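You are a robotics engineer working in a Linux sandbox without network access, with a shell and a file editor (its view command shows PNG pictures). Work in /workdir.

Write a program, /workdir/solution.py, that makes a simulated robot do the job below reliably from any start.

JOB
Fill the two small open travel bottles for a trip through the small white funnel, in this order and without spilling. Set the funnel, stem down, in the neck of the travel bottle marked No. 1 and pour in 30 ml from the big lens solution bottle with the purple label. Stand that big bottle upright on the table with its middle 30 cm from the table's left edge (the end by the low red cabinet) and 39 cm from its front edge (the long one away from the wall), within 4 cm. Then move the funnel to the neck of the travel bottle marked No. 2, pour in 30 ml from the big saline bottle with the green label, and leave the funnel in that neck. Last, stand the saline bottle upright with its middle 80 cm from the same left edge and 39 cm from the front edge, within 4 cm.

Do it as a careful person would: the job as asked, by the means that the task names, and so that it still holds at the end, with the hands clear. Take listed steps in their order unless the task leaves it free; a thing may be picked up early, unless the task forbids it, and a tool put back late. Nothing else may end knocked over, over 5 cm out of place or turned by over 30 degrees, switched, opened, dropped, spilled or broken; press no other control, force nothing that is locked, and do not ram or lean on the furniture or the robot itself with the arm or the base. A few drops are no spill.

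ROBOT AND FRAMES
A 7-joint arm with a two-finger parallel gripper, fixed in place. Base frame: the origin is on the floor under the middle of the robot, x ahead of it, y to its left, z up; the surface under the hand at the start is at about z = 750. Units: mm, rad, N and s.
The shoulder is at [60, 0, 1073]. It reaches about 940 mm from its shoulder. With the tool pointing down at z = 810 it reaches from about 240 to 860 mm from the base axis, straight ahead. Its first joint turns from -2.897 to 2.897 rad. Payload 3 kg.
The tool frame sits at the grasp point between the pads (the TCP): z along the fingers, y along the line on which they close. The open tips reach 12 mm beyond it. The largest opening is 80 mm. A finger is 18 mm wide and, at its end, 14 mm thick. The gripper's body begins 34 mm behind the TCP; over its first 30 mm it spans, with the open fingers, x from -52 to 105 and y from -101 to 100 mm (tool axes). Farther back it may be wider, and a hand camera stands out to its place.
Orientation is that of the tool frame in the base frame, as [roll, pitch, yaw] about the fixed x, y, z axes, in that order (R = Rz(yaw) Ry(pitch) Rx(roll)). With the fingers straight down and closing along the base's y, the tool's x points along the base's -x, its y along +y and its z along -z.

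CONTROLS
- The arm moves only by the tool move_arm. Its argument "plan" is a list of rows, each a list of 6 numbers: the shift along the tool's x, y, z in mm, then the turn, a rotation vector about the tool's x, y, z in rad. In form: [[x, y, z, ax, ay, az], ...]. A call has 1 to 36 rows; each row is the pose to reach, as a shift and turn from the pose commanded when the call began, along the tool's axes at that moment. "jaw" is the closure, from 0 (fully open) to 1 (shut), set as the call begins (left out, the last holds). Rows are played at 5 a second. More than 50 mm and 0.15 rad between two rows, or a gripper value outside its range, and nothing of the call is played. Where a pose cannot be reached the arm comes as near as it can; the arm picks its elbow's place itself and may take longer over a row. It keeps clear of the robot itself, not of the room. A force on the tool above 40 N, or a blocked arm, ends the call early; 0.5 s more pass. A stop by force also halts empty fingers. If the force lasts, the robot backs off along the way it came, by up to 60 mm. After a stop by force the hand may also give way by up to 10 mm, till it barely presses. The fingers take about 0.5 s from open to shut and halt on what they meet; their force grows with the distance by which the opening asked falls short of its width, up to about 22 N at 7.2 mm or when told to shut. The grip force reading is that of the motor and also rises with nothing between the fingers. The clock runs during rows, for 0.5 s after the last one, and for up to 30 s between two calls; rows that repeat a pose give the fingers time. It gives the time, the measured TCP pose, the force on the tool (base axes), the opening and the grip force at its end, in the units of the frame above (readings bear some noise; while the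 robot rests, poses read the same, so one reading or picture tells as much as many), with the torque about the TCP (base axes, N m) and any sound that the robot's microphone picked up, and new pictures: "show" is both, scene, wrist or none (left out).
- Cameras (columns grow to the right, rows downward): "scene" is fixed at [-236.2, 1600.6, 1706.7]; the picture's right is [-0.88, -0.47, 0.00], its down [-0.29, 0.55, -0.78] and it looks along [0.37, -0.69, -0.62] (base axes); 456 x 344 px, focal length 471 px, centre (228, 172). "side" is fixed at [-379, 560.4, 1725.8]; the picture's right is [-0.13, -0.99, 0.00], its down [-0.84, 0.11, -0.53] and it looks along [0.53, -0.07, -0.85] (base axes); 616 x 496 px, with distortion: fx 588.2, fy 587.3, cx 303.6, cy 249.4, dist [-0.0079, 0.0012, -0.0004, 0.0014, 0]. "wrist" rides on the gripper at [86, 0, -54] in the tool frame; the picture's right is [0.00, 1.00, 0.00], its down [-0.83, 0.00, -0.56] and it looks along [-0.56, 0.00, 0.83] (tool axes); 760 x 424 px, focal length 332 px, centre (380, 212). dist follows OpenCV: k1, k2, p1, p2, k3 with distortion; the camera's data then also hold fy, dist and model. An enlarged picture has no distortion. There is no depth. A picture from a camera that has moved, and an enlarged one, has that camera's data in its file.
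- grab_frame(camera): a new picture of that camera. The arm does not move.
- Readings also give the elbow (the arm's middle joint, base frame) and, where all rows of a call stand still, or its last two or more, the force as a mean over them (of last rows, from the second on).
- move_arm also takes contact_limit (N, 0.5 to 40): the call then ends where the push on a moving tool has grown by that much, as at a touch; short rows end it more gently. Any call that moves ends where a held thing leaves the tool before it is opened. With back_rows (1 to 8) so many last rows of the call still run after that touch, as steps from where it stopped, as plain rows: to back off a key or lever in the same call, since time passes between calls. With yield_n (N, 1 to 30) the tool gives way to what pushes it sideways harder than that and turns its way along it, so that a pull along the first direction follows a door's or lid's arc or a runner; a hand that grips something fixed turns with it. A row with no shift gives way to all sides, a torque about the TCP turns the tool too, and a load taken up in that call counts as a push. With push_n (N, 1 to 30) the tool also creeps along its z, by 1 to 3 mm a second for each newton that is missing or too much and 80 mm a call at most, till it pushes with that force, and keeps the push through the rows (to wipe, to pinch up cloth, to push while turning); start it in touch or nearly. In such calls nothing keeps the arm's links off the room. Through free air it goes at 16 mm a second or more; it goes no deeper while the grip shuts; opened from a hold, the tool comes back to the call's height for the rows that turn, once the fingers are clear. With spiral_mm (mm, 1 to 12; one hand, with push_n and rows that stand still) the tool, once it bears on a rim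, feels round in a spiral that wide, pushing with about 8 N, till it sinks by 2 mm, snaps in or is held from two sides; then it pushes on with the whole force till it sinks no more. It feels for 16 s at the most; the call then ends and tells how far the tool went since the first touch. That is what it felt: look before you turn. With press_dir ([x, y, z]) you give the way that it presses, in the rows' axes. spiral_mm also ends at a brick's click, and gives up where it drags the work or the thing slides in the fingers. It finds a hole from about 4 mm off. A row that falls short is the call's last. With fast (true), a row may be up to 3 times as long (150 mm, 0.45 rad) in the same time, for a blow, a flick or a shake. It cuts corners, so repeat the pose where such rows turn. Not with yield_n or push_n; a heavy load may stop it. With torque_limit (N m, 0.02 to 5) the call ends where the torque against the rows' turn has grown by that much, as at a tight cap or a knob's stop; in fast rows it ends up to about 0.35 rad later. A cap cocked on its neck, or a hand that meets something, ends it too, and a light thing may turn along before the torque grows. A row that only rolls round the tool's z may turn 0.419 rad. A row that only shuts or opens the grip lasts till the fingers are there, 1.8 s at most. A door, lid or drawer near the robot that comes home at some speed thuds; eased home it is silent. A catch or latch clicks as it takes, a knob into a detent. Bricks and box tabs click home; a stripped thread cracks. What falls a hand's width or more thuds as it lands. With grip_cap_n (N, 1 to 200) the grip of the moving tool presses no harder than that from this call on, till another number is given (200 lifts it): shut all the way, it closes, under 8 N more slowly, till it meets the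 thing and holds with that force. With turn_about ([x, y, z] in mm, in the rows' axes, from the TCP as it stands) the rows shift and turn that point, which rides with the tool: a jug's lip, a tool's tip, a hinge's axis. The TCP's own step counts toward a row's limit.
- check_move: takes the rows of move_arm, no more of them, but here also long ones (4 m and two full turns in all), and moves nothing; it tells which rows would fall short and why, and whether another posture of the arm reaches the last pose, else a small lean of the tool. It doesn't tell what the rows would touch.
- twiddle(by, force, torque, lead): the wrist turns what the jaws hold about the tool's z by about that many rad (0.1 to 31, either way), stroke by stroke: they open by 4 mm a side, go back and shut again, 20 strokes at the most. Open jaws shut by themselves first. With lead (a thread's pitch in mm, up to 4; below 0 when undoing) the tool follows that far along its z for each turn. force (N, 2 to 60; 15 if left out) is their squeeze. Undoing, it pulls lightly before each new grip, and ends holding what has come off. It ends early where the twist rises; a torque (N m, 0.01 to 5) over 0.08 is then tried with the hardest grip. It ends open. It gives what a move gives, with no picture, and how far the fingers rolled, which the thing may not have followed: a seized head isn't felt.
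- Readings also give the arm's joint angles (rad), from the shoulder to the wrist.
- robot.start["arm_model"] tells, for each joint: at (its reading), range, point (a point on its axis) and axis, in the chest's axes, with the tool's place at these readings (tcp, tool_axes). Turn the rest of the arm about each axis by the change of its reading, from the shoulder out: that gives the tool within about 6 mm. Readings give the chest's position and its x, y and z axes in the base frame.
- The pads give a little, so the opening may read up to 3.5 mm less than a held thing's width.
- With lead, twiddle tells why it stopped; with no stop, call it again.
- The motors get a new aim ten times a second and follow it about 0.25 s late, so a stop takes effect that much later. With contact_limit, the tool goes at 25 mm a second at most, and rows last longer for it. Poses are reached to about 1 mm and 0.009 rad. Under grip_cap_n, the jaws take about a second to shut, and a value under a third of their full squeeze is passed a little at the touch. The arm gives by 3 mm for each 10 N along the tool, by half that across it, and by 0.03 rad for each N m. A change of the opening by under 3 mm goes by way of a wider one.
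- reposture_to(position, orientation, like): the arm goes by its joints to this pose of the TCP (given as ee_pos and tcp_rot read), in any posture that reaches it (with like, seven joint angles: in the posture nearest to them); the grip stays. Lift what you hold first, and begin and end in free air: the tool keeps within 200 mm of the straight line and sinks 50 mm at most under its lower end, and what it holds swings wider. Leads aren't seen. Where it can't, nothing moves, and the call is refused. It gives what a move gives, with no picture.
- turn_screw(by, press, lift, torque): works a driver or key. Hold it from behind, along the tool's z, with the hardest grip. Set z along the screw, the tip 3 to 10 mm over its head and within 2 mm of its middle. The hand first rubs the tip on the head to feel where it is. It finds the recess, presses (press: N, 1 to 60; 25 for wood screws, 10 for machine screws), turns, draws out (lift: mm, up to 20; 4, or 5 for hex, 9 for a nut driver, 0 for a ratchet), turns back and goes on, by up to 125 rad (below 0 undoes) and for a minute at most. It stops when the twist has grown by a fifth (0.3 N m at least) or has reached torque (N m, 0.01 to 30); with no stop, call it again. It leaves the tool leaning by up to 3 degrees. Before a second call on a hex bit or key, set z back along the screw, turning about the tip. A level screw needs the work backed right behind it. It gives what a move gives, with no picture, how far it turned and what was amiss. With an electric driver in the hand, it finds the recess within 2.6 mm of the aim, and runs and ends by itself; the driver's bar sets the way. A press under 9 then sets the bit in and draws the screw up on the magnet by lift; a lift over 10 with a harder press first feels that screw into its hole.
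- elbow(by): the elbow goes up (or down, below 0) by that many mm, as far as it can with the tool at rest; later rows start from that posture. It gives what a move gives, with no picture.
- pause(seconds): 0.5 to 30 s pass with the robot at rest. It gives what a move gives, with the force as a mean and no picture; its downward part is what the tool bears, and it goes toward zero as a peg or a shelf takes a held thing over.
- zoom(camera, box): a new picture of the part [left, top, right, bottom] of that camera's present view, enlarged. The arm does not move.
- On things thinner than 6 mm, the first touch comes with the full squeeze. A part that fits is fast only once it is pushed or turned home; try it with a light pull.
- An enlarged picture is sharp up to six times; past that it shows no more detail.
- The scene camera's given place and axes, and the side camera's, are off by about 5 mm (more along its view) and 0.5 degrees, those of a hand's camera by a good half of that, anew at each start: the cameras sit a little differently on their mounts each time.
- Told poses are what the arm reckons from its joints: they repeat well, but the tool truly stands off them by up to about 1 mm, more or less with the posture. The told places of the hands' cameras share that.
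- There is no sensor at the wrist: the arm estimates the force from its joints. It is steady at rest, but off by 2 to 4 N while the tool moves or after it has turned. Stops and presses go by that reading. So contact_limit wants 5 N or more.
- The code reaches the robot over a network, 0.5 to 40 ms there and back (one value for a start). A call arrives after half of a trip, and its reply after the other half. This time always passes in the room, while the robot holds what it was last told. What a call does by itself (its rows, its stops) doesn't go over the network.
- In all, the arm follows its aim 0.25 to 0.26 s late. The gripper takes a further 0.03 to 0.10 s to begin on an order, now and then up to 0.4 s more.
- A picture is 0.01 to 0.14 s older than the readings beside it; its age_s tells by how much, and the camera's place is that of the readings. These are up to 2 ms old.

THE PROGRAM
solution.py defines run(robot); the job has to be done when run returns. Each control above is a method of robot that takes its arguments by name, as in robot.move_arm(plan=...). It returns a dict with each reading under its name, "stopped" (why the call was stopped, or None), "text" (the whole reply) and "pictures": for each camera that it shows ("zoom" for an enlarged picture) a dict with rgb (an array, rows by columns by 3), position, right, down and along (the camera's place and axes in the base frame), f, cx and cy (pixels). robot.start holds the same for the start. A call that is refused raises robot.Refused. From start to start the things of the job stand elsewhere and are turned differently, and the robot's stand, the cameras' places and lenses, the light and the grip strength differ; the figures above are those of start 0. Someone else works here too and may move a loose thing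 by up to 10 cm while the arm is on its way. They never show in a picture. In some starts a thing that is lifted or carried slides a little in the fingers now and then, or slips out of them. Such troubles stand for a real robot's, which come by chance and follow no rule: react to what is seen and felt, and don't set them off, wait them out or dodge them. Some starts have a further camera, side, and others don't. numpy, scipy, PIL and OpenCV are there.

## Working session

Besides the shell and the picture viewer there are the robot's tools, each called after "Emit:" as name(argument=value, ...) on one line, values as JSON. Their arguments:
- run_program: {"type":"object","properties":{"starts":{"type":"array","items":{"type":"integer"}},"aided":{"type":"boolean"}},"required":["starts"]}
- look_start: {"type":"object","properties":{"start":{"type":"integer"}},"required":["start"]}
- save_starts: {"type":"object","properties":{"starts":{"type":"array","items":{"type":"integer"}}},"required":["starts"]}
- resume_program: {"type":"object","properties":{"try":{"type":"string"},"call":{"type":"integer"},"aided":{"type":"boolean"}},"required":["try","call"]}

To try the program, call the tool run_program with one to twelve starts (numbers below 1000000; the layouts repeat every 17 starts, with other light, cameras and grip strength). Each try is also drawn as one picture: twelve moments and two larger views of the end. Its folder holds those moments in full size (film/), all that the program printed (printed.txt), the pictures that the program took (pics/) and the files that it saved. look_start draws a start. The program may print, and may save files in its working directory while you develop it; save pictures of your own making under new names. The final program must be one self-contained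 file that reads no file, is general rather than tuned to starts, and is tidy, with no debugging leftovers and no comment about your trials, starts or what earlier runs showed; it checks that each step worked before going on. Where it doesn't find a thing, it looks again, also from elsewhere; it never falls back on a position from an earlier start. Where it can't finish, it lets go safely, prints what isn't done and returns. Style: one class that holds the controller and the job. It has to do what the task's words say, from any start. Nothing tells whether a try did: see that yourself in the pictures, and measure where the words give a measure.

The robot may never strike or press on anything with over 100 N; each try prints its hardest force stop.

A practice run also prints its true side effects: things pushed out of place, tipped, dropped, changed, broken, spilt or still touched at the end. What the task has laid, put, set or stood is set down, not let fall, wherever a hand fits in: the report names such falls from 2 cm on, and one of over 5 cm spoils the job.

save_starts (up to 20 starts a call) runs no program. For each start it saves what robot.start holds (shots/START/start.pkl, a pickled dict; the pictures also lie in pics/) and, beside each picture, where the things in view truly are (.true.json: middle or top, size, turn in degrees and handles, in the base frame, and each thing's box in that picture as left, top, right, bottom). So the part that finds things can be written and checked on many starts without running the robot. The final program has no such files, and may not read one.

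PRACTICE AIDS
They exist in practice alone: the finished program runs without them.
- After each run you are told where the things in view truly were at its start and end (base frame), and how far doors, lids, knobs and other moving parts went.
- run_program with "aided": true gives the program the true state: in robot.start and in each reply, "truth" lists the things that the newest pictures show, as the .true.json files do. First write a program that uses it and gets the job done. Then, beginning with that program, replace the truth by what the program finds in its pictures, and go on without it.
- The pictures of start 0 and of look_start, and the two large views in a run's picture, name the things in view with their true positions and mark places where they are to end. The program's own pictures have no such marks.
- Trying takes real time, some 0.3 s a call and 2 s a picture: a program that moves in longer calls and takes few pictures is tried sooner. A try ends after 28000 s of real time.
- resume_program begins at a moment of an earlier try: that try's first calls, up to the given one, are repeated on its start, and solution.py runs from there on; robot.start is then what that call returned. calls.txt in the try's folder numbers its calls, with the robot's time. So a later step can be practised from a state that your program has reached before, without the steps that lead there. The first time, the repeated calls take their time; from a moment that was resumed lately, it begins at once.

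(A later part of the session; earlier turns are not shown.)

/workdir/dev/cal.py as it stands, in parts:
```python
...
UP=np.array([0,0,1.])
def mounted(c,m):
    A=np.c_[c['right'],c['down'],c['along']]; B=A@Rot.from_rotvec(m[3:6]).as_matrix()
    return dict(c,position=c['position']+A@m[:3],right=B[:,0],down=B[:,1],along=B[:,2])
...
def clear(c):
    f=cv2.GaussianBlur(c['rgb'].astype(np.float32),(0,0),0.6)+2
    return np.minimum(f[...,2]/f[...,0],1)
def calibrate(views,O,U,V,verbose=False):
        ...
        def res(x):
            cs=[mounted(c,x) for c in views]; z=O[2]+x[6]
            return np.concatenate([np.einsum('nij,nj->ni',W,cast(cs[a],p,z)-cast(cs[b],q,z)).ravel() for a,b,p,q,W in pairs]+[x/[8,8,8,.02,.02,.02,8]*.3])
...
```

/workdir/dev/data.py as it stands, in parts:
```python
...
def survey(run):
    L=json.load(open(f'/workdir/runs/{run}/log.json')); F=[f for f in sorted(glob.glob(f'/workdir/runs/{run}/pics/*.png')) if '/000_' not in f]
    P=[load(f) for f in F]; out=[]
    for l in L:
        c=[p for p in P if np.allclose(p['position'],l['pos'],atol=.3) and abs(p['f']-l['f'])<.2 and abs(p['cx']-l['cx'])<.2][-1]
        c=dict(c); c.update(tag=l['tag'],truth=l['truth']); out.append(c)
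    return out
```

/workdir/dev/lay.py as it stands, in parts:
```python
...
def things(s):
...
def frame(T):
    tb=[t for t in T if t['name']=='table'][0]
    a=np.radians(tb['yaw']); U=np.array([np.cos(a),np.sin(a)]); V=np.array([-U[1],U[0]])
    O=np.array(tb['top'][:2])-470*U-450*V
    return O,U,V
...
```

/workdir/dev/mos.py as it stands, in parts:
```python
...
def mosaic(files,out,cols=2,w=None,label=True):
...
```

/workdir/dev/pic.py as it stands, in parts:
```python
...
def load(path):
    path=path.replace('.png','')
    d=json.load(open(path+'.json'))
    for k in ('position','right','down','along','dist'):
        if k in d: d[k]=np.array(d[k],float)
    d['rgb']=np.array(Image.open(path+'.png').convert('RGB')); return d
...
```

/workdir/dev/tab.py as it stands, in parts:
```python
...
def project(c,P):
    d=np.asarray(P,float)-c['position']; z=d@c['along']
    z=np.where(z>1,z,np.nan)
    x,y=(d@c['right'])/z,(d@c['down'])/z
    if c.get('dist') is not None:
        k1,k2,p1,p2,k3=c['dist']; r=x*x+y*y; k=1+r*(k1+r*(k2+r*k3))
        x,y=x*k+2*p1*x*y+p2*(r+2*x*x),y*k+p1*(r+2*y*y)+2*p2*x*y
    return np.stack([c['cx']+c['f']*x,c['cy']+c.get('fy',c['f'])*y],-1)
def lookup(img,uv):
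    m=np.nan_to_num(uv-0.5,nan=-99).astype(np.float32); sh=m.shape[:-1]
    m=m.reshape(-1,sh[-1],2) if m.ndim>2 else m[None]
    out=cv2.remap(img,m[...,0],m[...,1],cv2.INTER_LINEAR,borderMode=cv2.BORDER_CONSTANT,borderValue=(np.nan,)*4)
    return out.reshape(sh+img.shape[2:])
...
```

```bash
cd /workdir/dev; sed -i '/^SMALL=/,$d' cal.py
cat > fit.py <<'E'
from cal import *
from scipy.ndimage import gaussian_filter1d
SMALL=[[(0.3,15.7),(1.5,16.7),(52,16.7),(55.5,15.5),(59,12.5),(62,9)],[(62,9.2),(79.5,9.1)],[(64.2,11.3),(65.2,11.3)]]
BIG=[[(0.3,30),(3,33.2),(111,33.2),(118,31.5),(123.5,27),(128.5,20),(132,12.5)],[(132,10.9),(157,10.8)],[(139.5,13.2),(140.5,13.2)]]
FUN=[[(25,5.8),(51,25),(56,25.3)],[(0,5.1),(25,5.8)]]
def rings(part,base,axis,n=48):
    z,r=np.array(part,float).T
    w=np.cross(axis,np.eye(3)[np.argmin(np.abs(axis))]); w/=np.linalg.norm(w); t=np.cross(axis,w)
    a=np.linspace(0,2*np.pi,n,endpoint=False)
    return (base+z[:,None,None]*axis+r[:,None,None]*(np.cos(a)[:,None]*w+np.sin(a)[:,None]*t)).reshape(-1,3)
def outline(c,shape,base,axis,low=0,step=1.0):
    parts=[]
    for part in shape:
        P=rings(part,base,axis,72); uv=project(c,P).astype(np.float32)
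        P,uv=P[np.isfinite(uv[:,0])],uv[np.isfinite(uv[:,0])]
        i=cv2.convexHull(uv,returnPoints=False)[:,0]; parts.append((P[i],uv[i]))
    pts,nrm=[],[]
    for k,(P,uv) in enumerate(parts):
        Q,e=np.roll(P,-1,0)-P,np.roll(uv,-1,0)-uv
        L=np.linalg.norm(e,axis=1)*((P-c['position'])@c['along'])/c['f']; cum=np.r_[0,np.cumsum(L)]
        s=np.arange(0,cum[-1],step); i=np.searchsorted(cum,s,'right')-1
        X=P[i]+Q[i]*((s-cum[i])/L[i])[:,None]; x=project(c,X)
        n=np.c_[e[i,1],-e[i,0]]; n/=np.linalg.norm(n,axis=1)[:,None]
        n*=np.sign(((x-uv.mean(0))*n).sum(1))[:,None]
        keep=np.array([all(cv2.pointPolygonTest(o[1],tuple(map(float,p)),False)<0 for j,o in enumerate(parts) if j!=k) for p in x])&((X-base)@axis>=low)
        pts.append(X[keep]); nrm.append(n[keep])
    return np.concatenate(pts),np.concatenate(nrm)
def fit(views,shape,base,moves,reach,axis=UP,low=0,turns=(),pivot=0,dbg=None):
    """views: (cam, feature)"""
    base=np.array(base,float); axis=np.array(axis,float)
    for rnd,span in enumerate((reach,2.0,1.0)):
        offs=np.arange(-1.5*span-2,1.5*span+2,0.1); J,E=[],[]; centre=base+pivot*axis
        for c,feat in views:
            X,n=outline(c,shape,base,axis,low); uv=project(c,X); k=c['f']/((X-c['position'])@c['along'])
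            S=lookup(feat,uv[:,None]+offs[None,:,None]*(n*k[:,None])[:,None])
            ok=np.isfinite(S[:,len(offs)//2])
            e=-np.nan_to_num(gaussian_filter1d(S,max(3,7/np.median(k),span*0.7),axis=1,order=1))*max(3,7/np.median(k),span*.7)*2.5
            D=[np.broadcast_to(m,X.shape) for m in moves]+[np.cross(t,X-centre)/50 for t in turns]
            J.append(np.stack([((project(c,X+.1*d)-uv)*n).sum(1)/k/.1 for d in D],1)[ok]); E.append(np.tanh(np.maximum(e[ok],0)/.25))
        J,E=np.concatenate(J),np.concatenate(E); rows=np.arange(len(J))
        def at(x):
            t=np.clip((x@J.T-offs[0])/.1,0,len(offs)-1.001); i=t.astype(int)
            return E[rows,i]*(1-t+i)+E[rows,i+1]*(t-i)
        x=np.zeros(J.shape[1])
        if rnd==0:
            g=np.linspace(-span,span,31); G=np.zeros((31*31,len(x))); G[:,:2]=np.stack(np.meshgrid(g,g),-1).reshape(-1,2)
            x=G[at(G).mean(1).argmax()]
        x=minimize(lambda x:-at(x).mean(),x,method='Nelder-Mead',options=dict(initial_simplex=np.vstack([x,x+np.eye(len(x))*span*.2]),xatol=.01,fatol=1e-5)).x
        if len(turns): axis=Rot.from_rotvec(x[len(moves):]@np.array(turns)/50).apply(axis)
        base=centre+x[:len(moves)]@np.array(moves)-pivot*axis
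    return base,axis,at(x).mean(),(at(x)>.2).mean()
def draw(c,shape,base,axis=UP,low=0,im=None):
    im=(c['rgb'] if im is None else im).copy(); X,n=outline(c,shape,np.array(base,float),axis,low,2.0)
    for p in project(c,X): cv2.circle(im,(int((p[0]-.5)*16),int((p[1]-.5)*16)),12,(0,255,0),-1,cv2.LINE_AA,4)
    return im
E
cat > t_fit.py <<'E'
from fit import *; from data import *; import pickle,time; from mos import mosaic
np.set_printoptions(precision=1,suppress=True,linewidth=200)
X=pickle.load(open('/tmp/cal.pkl','rb')); rng=np.random.default_rng(0); ims=[]
for s in (0,1,7,9,15):
    D=survey(f'007_start{s}'); res={}
    for d in D:
        if d['tag'] in('over','near'): continue
        c=mounted(d,X[s]); H,W=c['rgb'].shape[:2]
        t=min((t for t in d['truth'] if t['name']==d['tag']),key=lambda t:np.nan_to_num(np.linalg.norm(project(c,t['centre'])-[W/2,H/2]),nan=1e9))
        sh,low,z={'travel bottle':(SMALL,40,0),'small funnel':(FUN,45,4)}.get(d['tag'],(BIG,60,0))
        tr=np.r_[t['centre'][:2],750+X[s][6]+z]; t0=time.time()
        b,a,q,fr=fit([(c,clear(c))],sh,tr+np.r_[rng.uniform(-6,6,2),0],np.eye(3)[:2],10,low=low)
        res.setdefault((d['tag'][:4],*t['centre'][:2]),[]).append('%s q%.2f'%((b-tr)[:2],q))
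        if s==7 and len(res[(d['tag'][:4],*t['centre'][:2])])==1: ims.append(draw(c,sh,b)[:,230:530])
    for k,v in res.items(): print(s,k,' '.join(v))
print(time.time()-t0); mosaic(ims,'/tmp/t.png',5)
E
python3 t_fit.py
```

```text
0 ('trav', 328.0, 519.0) [0.1 0.5] q0.57 [0.5 0.9] q0.70 [-0.   1.1] q0.71 [0.1 0.8] q0.72
0 ('trav', 277.0, 598.0) [3.  0.2] q0.31 [0.9 1.7] q0.72 [0.  1.3] q0.76 [-0.1  1.1] q0.72
0 ('smal', 184.0, 467.0) [-0.3  0.4] q0.96
0 ('sali', 487.0, 279.0) [1.8 2.9] q0.49
0 ('lens', 188.0, 655.0) [1.5 2.8] q0.49
1 ('trav', 418.0, 497.0) [-1.   0.9] q0.63 [1.3 2.4] q0.68 [1.4 1. ] q0.78 [-0.3  0.5] q0.72
1 ('trav', 281.0, 612.0) [-1.7  1.8] q0.66 [0.6 3.6] q0.71 [1.  1.7] q0.82 [0.  0.7] q0.76
1 ('smal', 184.0, 467.0) [-0.8  1.1] q0.88
1 ('sali', 490.0, 336.0) [3.3 3.8] q0.48
1 ('lens', 104.0, 765.0) [1.9 3. ] q0.48
7 ('trav', 413.0, 431.0) [0.1 0.3] q0.66 [0.6 0.5] q0.70 [ 0.5 -0.3] q0.73 [-0.2 -0.3] q0.55
7 ('trav', 336.0, 523.0) [-2.4  1. ] q0.53 [0.5 0.1] q0.69 [ 0.3 -0.8] q0.81 [-0.7 -0.6] q0.78
7 ('smal', 184.0, 467.0) [-0.1 -0.4] q0.87
7 ('sali', 448.0, 312.0) [2.2 0.9] q0.49
7 ('lens', 214.0, 602.0) [1.8 1.5] q0.49
9 ('trav', 416.0, 566.0) [0.6 0.5] q0.62 [1.6 1.1] q0.73 [1.8 0.2] q0.72 [ 0.6 -0.4] q0.57
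9 ('trav', 279.0, 694.0) [ 0.8 -0.2] q0.47 [1.1 0.8] q0.70 [ 0.9 -0.1] q0.82 [-0.1 -0. ] q0.70
9 ('smal', 255.0, 467.0) [-0.   0.1] q0.99
9 ('sali', 491.0, 427.0) [1.5 2.8] q0.46
9 ('lens', 190.0, 762.0) [1.3 3. ] q0.45
15 ('trav', 516.0, -312.0) [-0.2  0.7] q0.69 [ 0.3 -0.9] q0.69 [-0.4  0. ] q0.75 [0.7 0.7] q0.57
15 ('trav', 672.0, -139.0) [2.  1.2] q0.51 [ 2.5 -1. ] q0.57 [ 0.5 -1.5] q0.83 [ 1.  -0.1] q0.62
15 ('smal', 431.0, -148.0) [ 1.  -0.9] q0.98
15 ('sali', 387.0, -347.0) [ 1.6 -2.9] q0.49
15 ('lens', 756.0, -26.0) [ 2.5 -2.2] q0.49
0.017082691192626953
```

View /tmp/t.png

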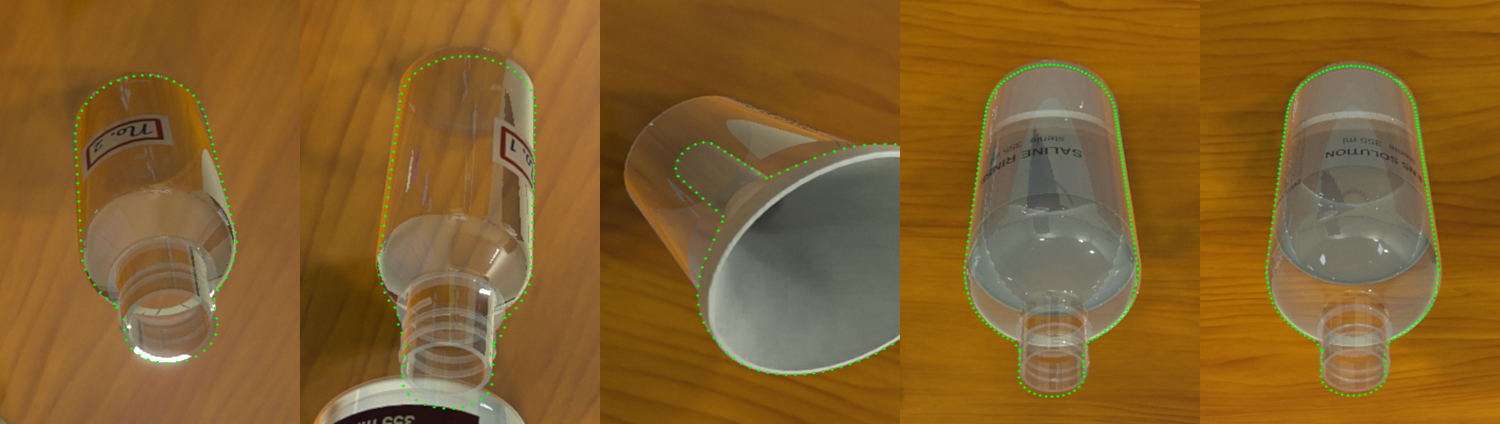

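```bash
cd /workdir/dev; rm -f /tmp/t.png; cat > t_shape.py <<'E'
from fit import *; from data import *; import pickle,time; from mos import mosaic
import fit as F
np.set_printoptions(precision=1,suppress=True,linewidth=200)
X=pickle.load(open('/tmp/cal.pkl','rb'))
def blue(c):
    f=cv2.GaussianBlur(c['rgb'].astype(np.float32),(0,0),0.6)
    return f[...,2]/np.median(f[...,0])*1.3
F.BIG[:]=[[(0.3,30),(3,33.2),(111,33.2),(118,31.5),(123.5,27),(128.5,20),(132,12.5)],[(132,10.9),(157,10.8)],[(139.5,13.2),(140.5,13.2)]]
for name,feat in (('ratio',clear),('blue',blue)):
  R={}
  for s in (0,1,7,9,15):
    D=survey(f'007_start{s}')
    for k,d in enumerate(D):
        if d['tag'] in('over','near'): continue
        c=mounted(d,X[s]); H,W=c['rgb'].shape[:2]
        t=min((t for t in d['truth'] if t['name']==d['tag']),key=lambda t:np.nan_to_num(np.linalg.norm(project(c,t['centre'])-[W/2,H/2]),nan=1e9))
        sh,low,z={'travel bottle':(SMALL,0,0),'small funnel':(FUN,45,4)}.get(d['tag'],(BIG,0,0))
        tr=np.r_[t['centre'][:2],750+X[s][6]+z]; ft=feat(c)
        b,a,q,fr=fit([(c,ft)],sh,tr,np.eye(3)[:2],3,low=low)
        v=tr-c['position']; v[2]=0; v/=np.linalg.norm(v)
        P,n=outline(c,sh,b,UP,low); uv=project(c,P); kk=c['f']/((P-c['position'])@c['along']); offs=np.arange(-2.5,2.5,.1)
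        S=lookup(ft,uv[:,None]+offs[None,:,None]*(n*kk[:,None])[:,None]); e=-np.nan_to_num(gaussian_filter1d(S,3,axis=1,order=1))*7.5
        key='big' if sh is BIG else d['tag']
        R.setdefault(key,[[],[]]); R[key][0].append(np.c_[P[:,2]-b[2],offs[e.argmax(1)],e.max(1),n[:,1]]); R[key][1].append([(b-tr)@v,(b-tr)@np.cross(UP,v),q])
  for k,(A,E) in R.items():
    A=np.concatenate(A); E=np.array(E); print(name,k,'along/across/q mean',E.mean(0).round(2).tolist(),'sd',E.std(0).round(2).tolist())
    bins={'big':[0,1,4,40,100,112,119,124,129,139,141,156,158],'travel bottle':[0,.5,2,25,51,53,56,60,64,66,79,80]}.get(k,[45,50,52,55.5,57])
    print('   ',' '.join('%g:%+.1f(%.2f)'%(lo,np.median(A[m,1]),np.median(A[m,2])) for lo,hi in zip(bins,bins[1:]) for m in [(A[:,0]>=lo)&(A[:,0]<hi)] if m.sum()>5))
E
python3 t_shape.py
```

```text
ratio travel bottle along/across/q mean [0.12, 0.01, 0.46] sd [1.0, 0.89, 0.07]
    0:+0.2(0.16) 0.5:+0.2(0.11) 2:+0.1(0.23) 25:-0.3(0.32) 51:+0.1(0.37) 53:+0.4(0.45) 56:+0.4(0.44) 64:+0.2(0.42) 66:+0.3(0.40) 79:+0.1(0.37)
ratio small funnel along/across/q mean [0.56, -0.08, 0.94] sd [0.65, 0.26, 0.05]
    50:+0.0(0.38) 52:+0.3(0.61) 55.5:+0.0(0.65)
ratio big along/across/q mean [1.1, 0.45, 0.43] sd [0.71, 0.65, 0.03]
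    1:+0.5(0.21) 4:+0.4(0.19) 40:+0.3(0.15) 100:+0.0(0.21) 112:+0.9(0.35) 119:+1.4(0.41) 139:+0.8(0.32) 141:+1.1(0.32) 156:+0.2(0.31)
blue travel bottle along/across/q mean [0.05, 0.02, 0.53] sd [1.03, 0.89, 0.07]
    0:+0.1(0.19) 0.5:+0.1(0.14) 2:+0.1(0.30) 25:-0.2(0.42) 51:+0.1(0.50) 53:+0.4(0.66) 56:+0.3(0.61) 64:+0.2(0.58) 66:+0.3(0.57) 79:+0.1(0.51)
blue small funnel along/across/q mean [0.53, -0.05, 0.97] sd [0.62, 0.27, 0.04]
    50:-0.6(0.77) 52:+0.3(1.27) 55.5:+0.0(1.42)
blue big along/across/q mean [0.67, 0.47, 0.55] sd [0.77, 0.62, 0.05]
    1:+0.2(0.27) 4:+0.4(0.26) 40:+0.4(0.27) 100:+0.4(0.33) 112:+1.0(0.58) 119:+1.5(0.74) 139:+0.8(0.52) 141:+1.0(0.49) 156:+0.4(0.44)
```

```bash
cd /workdir/dev; python3 - <<'E'
import re
s=open('fit.py').read()
s=re.sub(r'SMALL=.*\n','SMALL=[[(0.3,15.9),(1.5,16.8),(52.5,16.8),(56,15.7),(59.5,12.7),(62.3,9.3)],[(62,9.4),(79.5,9.2)],[(64.2,11.4),(65.2,11.4)]]\n',s,1)
s=re.sub(r'BIG=.*\n','BIG=[[(0.3,30.5),(3,33.5),(113,33.5),(119.5,32),(125,27.5),(130,20),(133.3,12.5)],[(133,11.6),(153,11.6),(157,11)],[(140,13.7),(141,13.7)]]\n',s,1)
s+='''def blue(c):
    f=cv2.GaussianBlur(c['rgb'].astype(np.float32),(0,0),0.6)
    return f[...,2]/np.median(f[...,0])*1.3
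MARKS={'small':[(90,z,r) for z,r in((10,16.8),(25,16.8),(40,16.8),(51,16.8),(70,9.3),(78,9.2))]+[(130,53,16.6),(135,79.5,9.2),(165,79.5,9.2),(15,1,16.5),(50,1,16.5)],
 'big':[(90,z,r) for z,r in((10,33.5),(40,33.5),(70,33.5),(100,33.5),(113,33.5),(150,11.6))]+[(125,116,33),(145,120,31.5),(150,157,11),(15,2,33),(50,2,33)],
 'funnel':[(a,56,25.3) for a in (90,110,130,150,170)]+[(a,51,25) for a in (10,30,50,70)]}
def evidence(c,feat,kind,G,d=3.0):
    w=(c['position']-G)*[1,1,0]; w/=np.linalg.norm(w,axis=-1,keepdims=True)+1e-9; t=np.cross(UP,w); out=[]
    for a,z,r in MARKS[kind]:
        for s in(1,-1):
            n=np.cos(np.radians(a))*w+s*np.sin(np.radians(a))*t
            i,o=(lookup(feat,project(c,G+z*UP+(r+k)*n)) for k in(-d,d))
            out.append(np.tanh((i-o)/(.5 if kind=='funnel' else .15)))
    out=np.array(out); return np.nansum(out,0),np.isfinite(out).sum(0)
def scoremap(views,kind,G):
    E=[evidence(c,f,kind,G) for c,f in views]
    return sum(e[0] for e in E)/(sum(e[1] for e in E)+len(MARKS[kind]))
def unwrap(c,base,az):
    z=np.arange(44,14,-.125); n=np.c_[np.cos(az),np.sin(az),0*az]
    P=base+z[:,None,None]*UP+16.9*n; d=c['position']-P
    return lookup(c['rgb'].astype(np.float32),project(c,P)),(d*n).sum(2)/np.linalg.norm(d,axis=2)
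'''
open('fit.py','w').write(s)
E
cat > t_det.py <<'E'
from fit import *; from data import *; import pickle,time,lay; from mos import mosaic
np.set_printoptions(precision=1,suppress=True,linewidth=200)
X=pickle.load(open('/tmp/cal.pkl','rb')); ims=[]
for s in (0,1,7,9,15):
    D=survey(f'007_start{s}'); O,U,V=lay.frame(lay.things(s)); O,U,V=np.r_[O,750+X[s][6]],np.r_[U,0],np.r_[V,0]
    views=[(mounted(d,X[s]),blue(d)) for d in D if d['tag']=='over']; T=[t for t in lay.things(s) if 'centre' in t and 'cup' not in t['name']]
    G=O+np.arange(60,1150,4.)[None,:,None]*U+np.arange(30,530,4.)[:,None,None]*V
    for kind,z in(('big',0),('small',0),('funnel',4)):
        t0=time.time(); S=scoremap(views,kind,G+z*UP); o=[]
        for k in range(4):
            j,i=np.unravel_index(S.argmax(),S.shape); t=min(T,key=lambda t:np.linalg.norm(G[j,i,:2]-t['centre'][:2]))
            o.append('%s %.0f %.2f'%(t['name'][:4],np.linalg.norm(G[j,i,:2]-t['centre'][:2]),S[j,i])); S[np.linalg.norm(G-G[j,i],axis=2)<30]=-1
        print(s,kind,' | '.join(o),'%.1fs'%(time.time()-t0))
    for t in T:
        if t['name']!='travel bottle': continue
        row=[]
        for d in D:
            if d['tag']!='travel bottle': continue
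            c=mounted(d,X[s]); uv=project(c,t['centre'])
            if not np.linalg.norm(uv-[380,212])<80: continue
            b,*_=fit([(c,blue(c))],SMALL,np.r_[t['centre'][:2],O[2]],np.eye(3)[:2],3)
            im,face=unwrap(c,b,np.radians(t['yaw']-90)+np.arange(-16,16,.125)/16.9); row.append((face[120,180],np.nan_to_num(im).astype(np.uint8)))
        row.sort(key=lambda r:-r[0]); ims.append(row[0][1][40:200]); ims.append(row[1][1][40:200])
mosaic(ims[0::2]+ims[1::2],'/tmp/t.png',5)
E
python3 t_det.py
```

```text
0 big lens 1 0.78 | sali 1 0.77 | sali 298 0.23 | lens 301 0.22 0.2s
0 small trav 4 0.59 | trav 4 0.59 | lens 21 0.28 | sali 140 0.27 0.2s
0 funnel smal 2 0.71 | trav 8 0.20 | trav 10 0.18 | sali 221 0.17 0.2s
1 big lens 4 0.76 | sali 1 0.72 | sali 35 0.23 | lens 273 0.21 0.2s
1 small trav 4 0.71 | trav 3 0.65 | lens 22 0.41 | sali 20 0.28 0.2s
1 funnel smal 2 0.64 | trav 8 0.24 | sali 352 0.24 | sali 283 0.22 0.2s
7 big lens 0 0.77 | sali 2 0.74 | sali 30 0.25 | sali 38 0.21 0.2s
7 small trav 3 0.61 | trav 2 0.60 | sali 21 0.32 | lens 29 0.27 0.2s
7 funnel smal 2 0.64 | trav 8 0.23 | trav 10 0.22 | sali 335 0.19 0.2s
9 big lens 4 0.80 | sali 2 0.72 | lens 217 0.23 | sali 440 0.22 0.2s
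9 small trav 2 0.68 | trav 2 0.65 | lens 23 0.40 | sali 22 0.31 0.2s
9 funnel smal 2 0.67 | sali 444 0.25 | sali 399 0.23 | trav 9 0.23 0.2s
15 big sali 2 0.78 | lens 3 0.76 | sali 329 0.20 | sali 31 0.20 0.2s
15 small trav 3 0.69 | trav 2 0.67 | lens 22 0.41 | sali 25 0.34 0.2s
15 funnel smal 3 0.70 | sali 423 0.25 | sali 474 0.25 | sali 14 0.23 0.2s<stdin>:3: DeprecationWarning: 'count' is passed as positional argument
<stdin>:4: DeprecationWarning: 'count' is passed as positional argument
```

View /tmp/t.png

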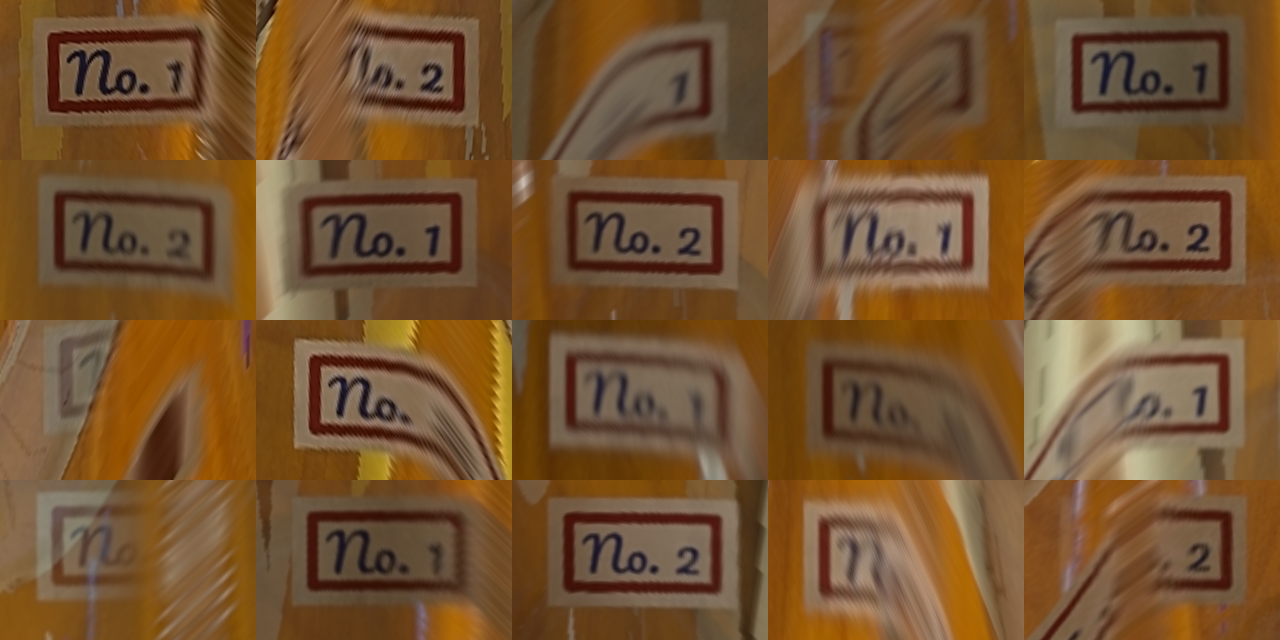

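```bash
cd /workdir/dev; rm -f /tmp/t.png
cat > digit.py <<'E'
from fit import *
FRAME=[[(-9,-4.1),(0,-4.1),(0,4.1),(-9,4.1)]]
STROKES={1:[[(-3.8,-0.5),(-2.7,-1.2),(-3.2,2.1)]],2:[[(-4.5,-0.4),(-3.7,-1.1),(-2.8,-0.8),(-2.9,0.2),(-4.7,2.0),(-3.6,1.8),(-2.6,1.9)]]}
def sketch(lines,width,box,blur):
    im=np.zeros((int((box[3]-box[1])*32),int((box[2]-box[0])*32)),np.uint8)
    cv2.polylines(im,[np.int32((np.array(l)-box[:2])*32) for l in lines],False,255,int(width*32))
    return -cv2.GaussianBlur(cv2.resize(im.astype(np.float32),None,fx=.25,fy=.25,interpolation=cv2.INTER_AREA),(0,0),blur)
def read_digit(c,base,dbg=None):
    d=c['position']-base; az=np.arctan2(d[1],d[0])+np.arange(-26,24,.125)/16.9
    im,face=unwrap(c,base,az)
    if not np.isfinite(im).all(): im=np.nan_to_num(im)
    g=cv2.GaussianBlur(im[...,1]+im[...,2],(0,0),1.2)
    best=None
    for shear in (-.12,0,.12):
        h=cv2.warpAffine(g,np.array([[1,0,0],[shear,1,-shear*200]]),g.shape[::-1],borderMode=cv2.BORDER_REPLICATE)
        S=cv2.matchTemplate(h,sketch(FRAME,1.25,(-8,-5.75,1.75,5.75),2.2),cv2.TM_CCOEFF_NORMED)
        j,i=np.unravel_index(S.argmax(),S.shape)
        if best is None or S[j,i]>best[0]: best=(S[j,i],h[j:j+92,i:i+78],im[j:j+92,i:i+78],face[j+46,i+36])
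    win=best[1][22:74,14:56]
    m={k:max(cv2.matchTemplate(win,sketch(v,.6,(-5.5,-2,-1.75,2.75),b),cv2.TM_CCOEFF_NORMED).max() for b in(1.8,3)) for k,v in STROKES.items()}
    return best[0],m[1],m[2],best[3],best[2]
if __name__=='__main__':
  from data import *; import pickle,lay; from mos import mosaic
  X=pickle.load(open('/tmp/cal.pkl','rb')); ims=[]; rows=[]
  for s in (0,1,7,9,15):
    D=survey(f'007_start{s}'); T=[t for t in lay.things(s) if t['name']=='travel bottle']
    for no,t in enumerate(T):
        for d in D:
            if d['tag']!='travel bottle': continue
            c=mounted(d,X[s]); uv=project(c,t['centre'])
            if not np.linalg.norm(uv-[380,212])<80: continue
            b,*_=fit([(c,blue(c))],SMALL,np.r_[t['centre'][:2],750+X[s][6]],np.eye(3)[:2],3)
            r=read_digit(c,b); dd=c['position']-b; off=(np.degrees(np.arctan2(dd[1],dd[0]))-(t['yaw']-90+24)+180)%360-180
            rows.append((r[0],s,no+1,off,r[1],r[2],r[3],r[4]))
  rows.sort(key=lambda r:-r[0])
  for r in rows[:24]: print('fr %.2f s%d no%d off %4.0f m1 %.2f m2 %.2f face %.2f'%r[:7])
  mosaic([cv2.resize(r[7].astype(np.uint8),None,fx=2,fy=2) for r in rows[:18]],'/tmp/t.png',9)
E
python3 digit.py; python3 - <<'E'
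from fit import *; from pic import load; from mos import mosaic
ims=[]
for f in ('005_start16/pics/036_wrist','006_start16/pics/124_wrist'):
    c=load('/workdir/runs/'+f); ims+= [c['rgb'][60:,190:570],np.repeat(np.clip(blue(c)*250,0,255).astype(np.uint8)[60:,190:570,None],3,2)]
mosaic(ims,'/tmp/t2.png',4)
E
```

```text
Traceback (most recent call last):
  File "/workdir/dev/digit.py", line 33, in <module>
    r=read_digit(c,b); dd=c['position']-b; off=(np.degrees(np.arctan2(dd[1],dd[0]))-(t['yaw']-90+24)+180)%360-180
  File "/workdir/dev/digit.py", line 15, in read_digit
    h=cv2.warpAffine(g,np.array([[1,0,0],[shear,1,-shear*200]]),g.shape[::-1],borderMode=cv2.BORDER_REPLICATE)
cv2.error: OpenCV(4.12.0) /io/opencv/modules/imgproc/src/imgwarp.cpp:2729: error: (-215:Assertion failed) (M0.type() == CV_32F || M0.type() == CV_64F) && M0.rows == 2 && M0.cols == 3 in function 'warpAffine'
```

View /tmp/t.png

```text
The path /tmp/t.png does not exist. Please provide a valid path.
```

View /tmp/t2.png

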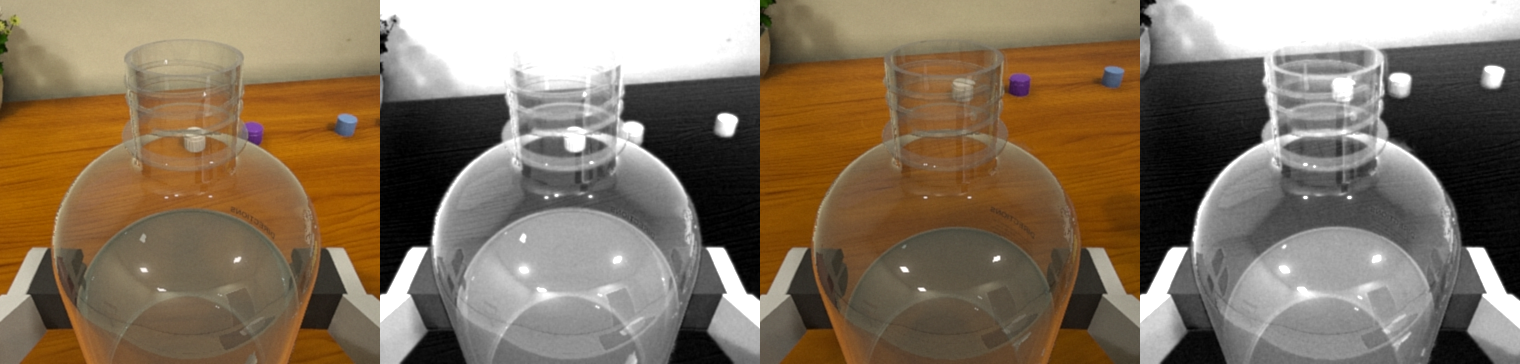

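```bash
cd /workdir/dev; rm -f /tmp/t.png /tmp/t2.png; sed -i 's/np.array(\[\[1,0,0\],\[shear/np.array([[1.,0,0],[shear/' digit.py; python3 digit.py
```

```text
fr 0.89 s7 no1 off   38 m1 0.97 m2 0.76 face 0.50
fr 0.89 s7 no1 off  -32 m1 0.97 m2 0.74 face 0.60
fr 0.89 s7 no2 off  -39 m1 0.60 m2 0.89 face 0.37
fr 0.89 s9 no1 off    2 m1 0.96 m2 0.76 face 0.75
fr 0.88 s9 no2 off  -33 m1 0.54 m2 0.92 face 0.64
fr 0.88 s15 no2 off   27 m1 0.51 m2 0.91 face 0.65
fr 0.87 s9 no2 off   -3 m1 0.49 m2 0.90 face 0.76
fr 0.87 s15 no2 off   56 m1 0.60 m2 0.94 face 0.37
fr 0.85 s0 no2 off   34 m1 0.53 m2 0.91 face 0.39
fr 0.85 s15 no1 off    3 m1 0.95 m2 0.72 face 0.30
fr 0.84 s1 no1 off   51 m1 0.96 m2 0.82 face 0.32
fr 0.84 s9 no1 off  -60 m1 0.94 m2 0.73 face 0.35
fr 0.84 s0 no1 off  -64 m1 0.94 m2 0.71 face 0.33
fr 0.79 s1 no1 off  -47 m1 0.89 m2 0.70 face 0.24
fr 0.69 s9 no2 off   65 m1 0.46 m2 0.77 face 0.16
fr 0.53 s0 no2 off  -78 m1 0.67 m2 0.55 face 0.38
fr 0.47 s1 no2 off  -62 m1 -0.24 m2 0.08 face 0.22
fr 0.39 s1 no2 off  102 m1 0.62 m2 0.49 face 0.73
fr 0.38 s7 no2 off   90 m1 0.14 m2 0.28 face 0.70
fr 0.38 s0 no2 off  162 m1 0.09 m2 0.10 face 0.68
fr 0.38 s1 no2 off  170 m1 -0.13 m2 0.13 face 0.62
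fr 0.38 s1 no2 off   70 m1 0.40 m2 0.16 face 0.31
fr 0.37 s7 no2 off  125 m1 0.76 m2 0.51 face 0.72
fr 0.36 s1 no1 off  115 m1 0.09 m2 0.09 face 0.69
```

View /tmp/t.png

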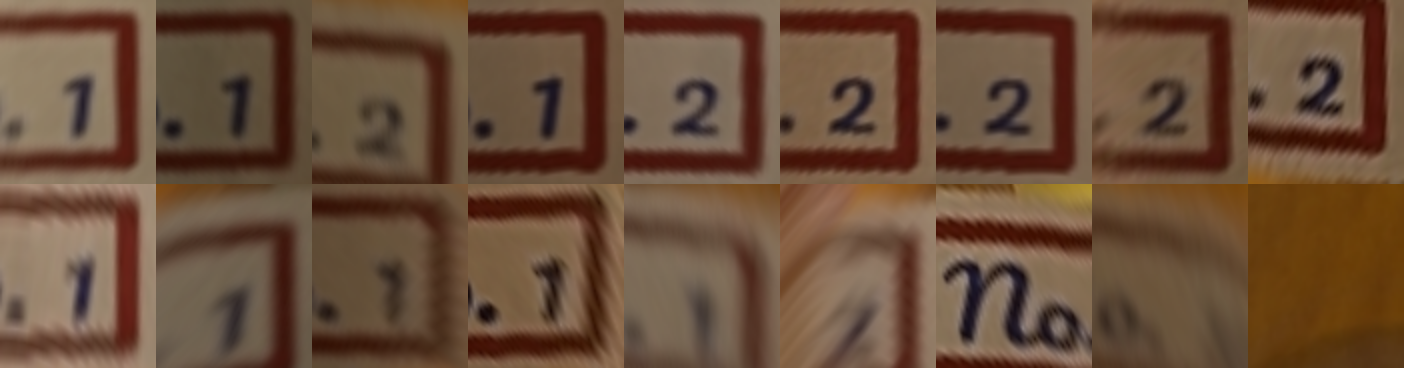

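```bash
cd /workdir; ls; ls dev runs; wc -l dev/*.py
```

```text
dev
pics
runs
shots
solution.py
start0
dev:
base.py
cal.py
data.py
digit.py
fit.py
kin.py
lay.py
mos.py
pic.py
t_cal.py
t_det.py
t_fit.py
t_shape.py
tab.py
x1.py
x2.py
x3.py
x4.py
x5.py

runs:
002_start4
003_start4
004_start16
005_start16
006_start16
007_start0
007_start1
007_start15
007_start4
007_start7
007_start9
   43 dev/base.py
   49 dev/cal.py
    9 dev/data.py
   37 dev/digit.py
   76 dev/fit.py
   44 dev/kin.py
   26 dev/lay.py
   14 dev/mos.py
   26 dev/pic.py
    8 dev/t_cal.py
   24 dev/t_det.py
   16 dev/t_fit.py
   28 dev/t_shape.py
   43 dev/tab.py
   27 dev/x1.py
   36 dev/x2.py
   34 dev/x3.py
   23 dev/x4.py
   45 dev/x5.py
  608 total
```

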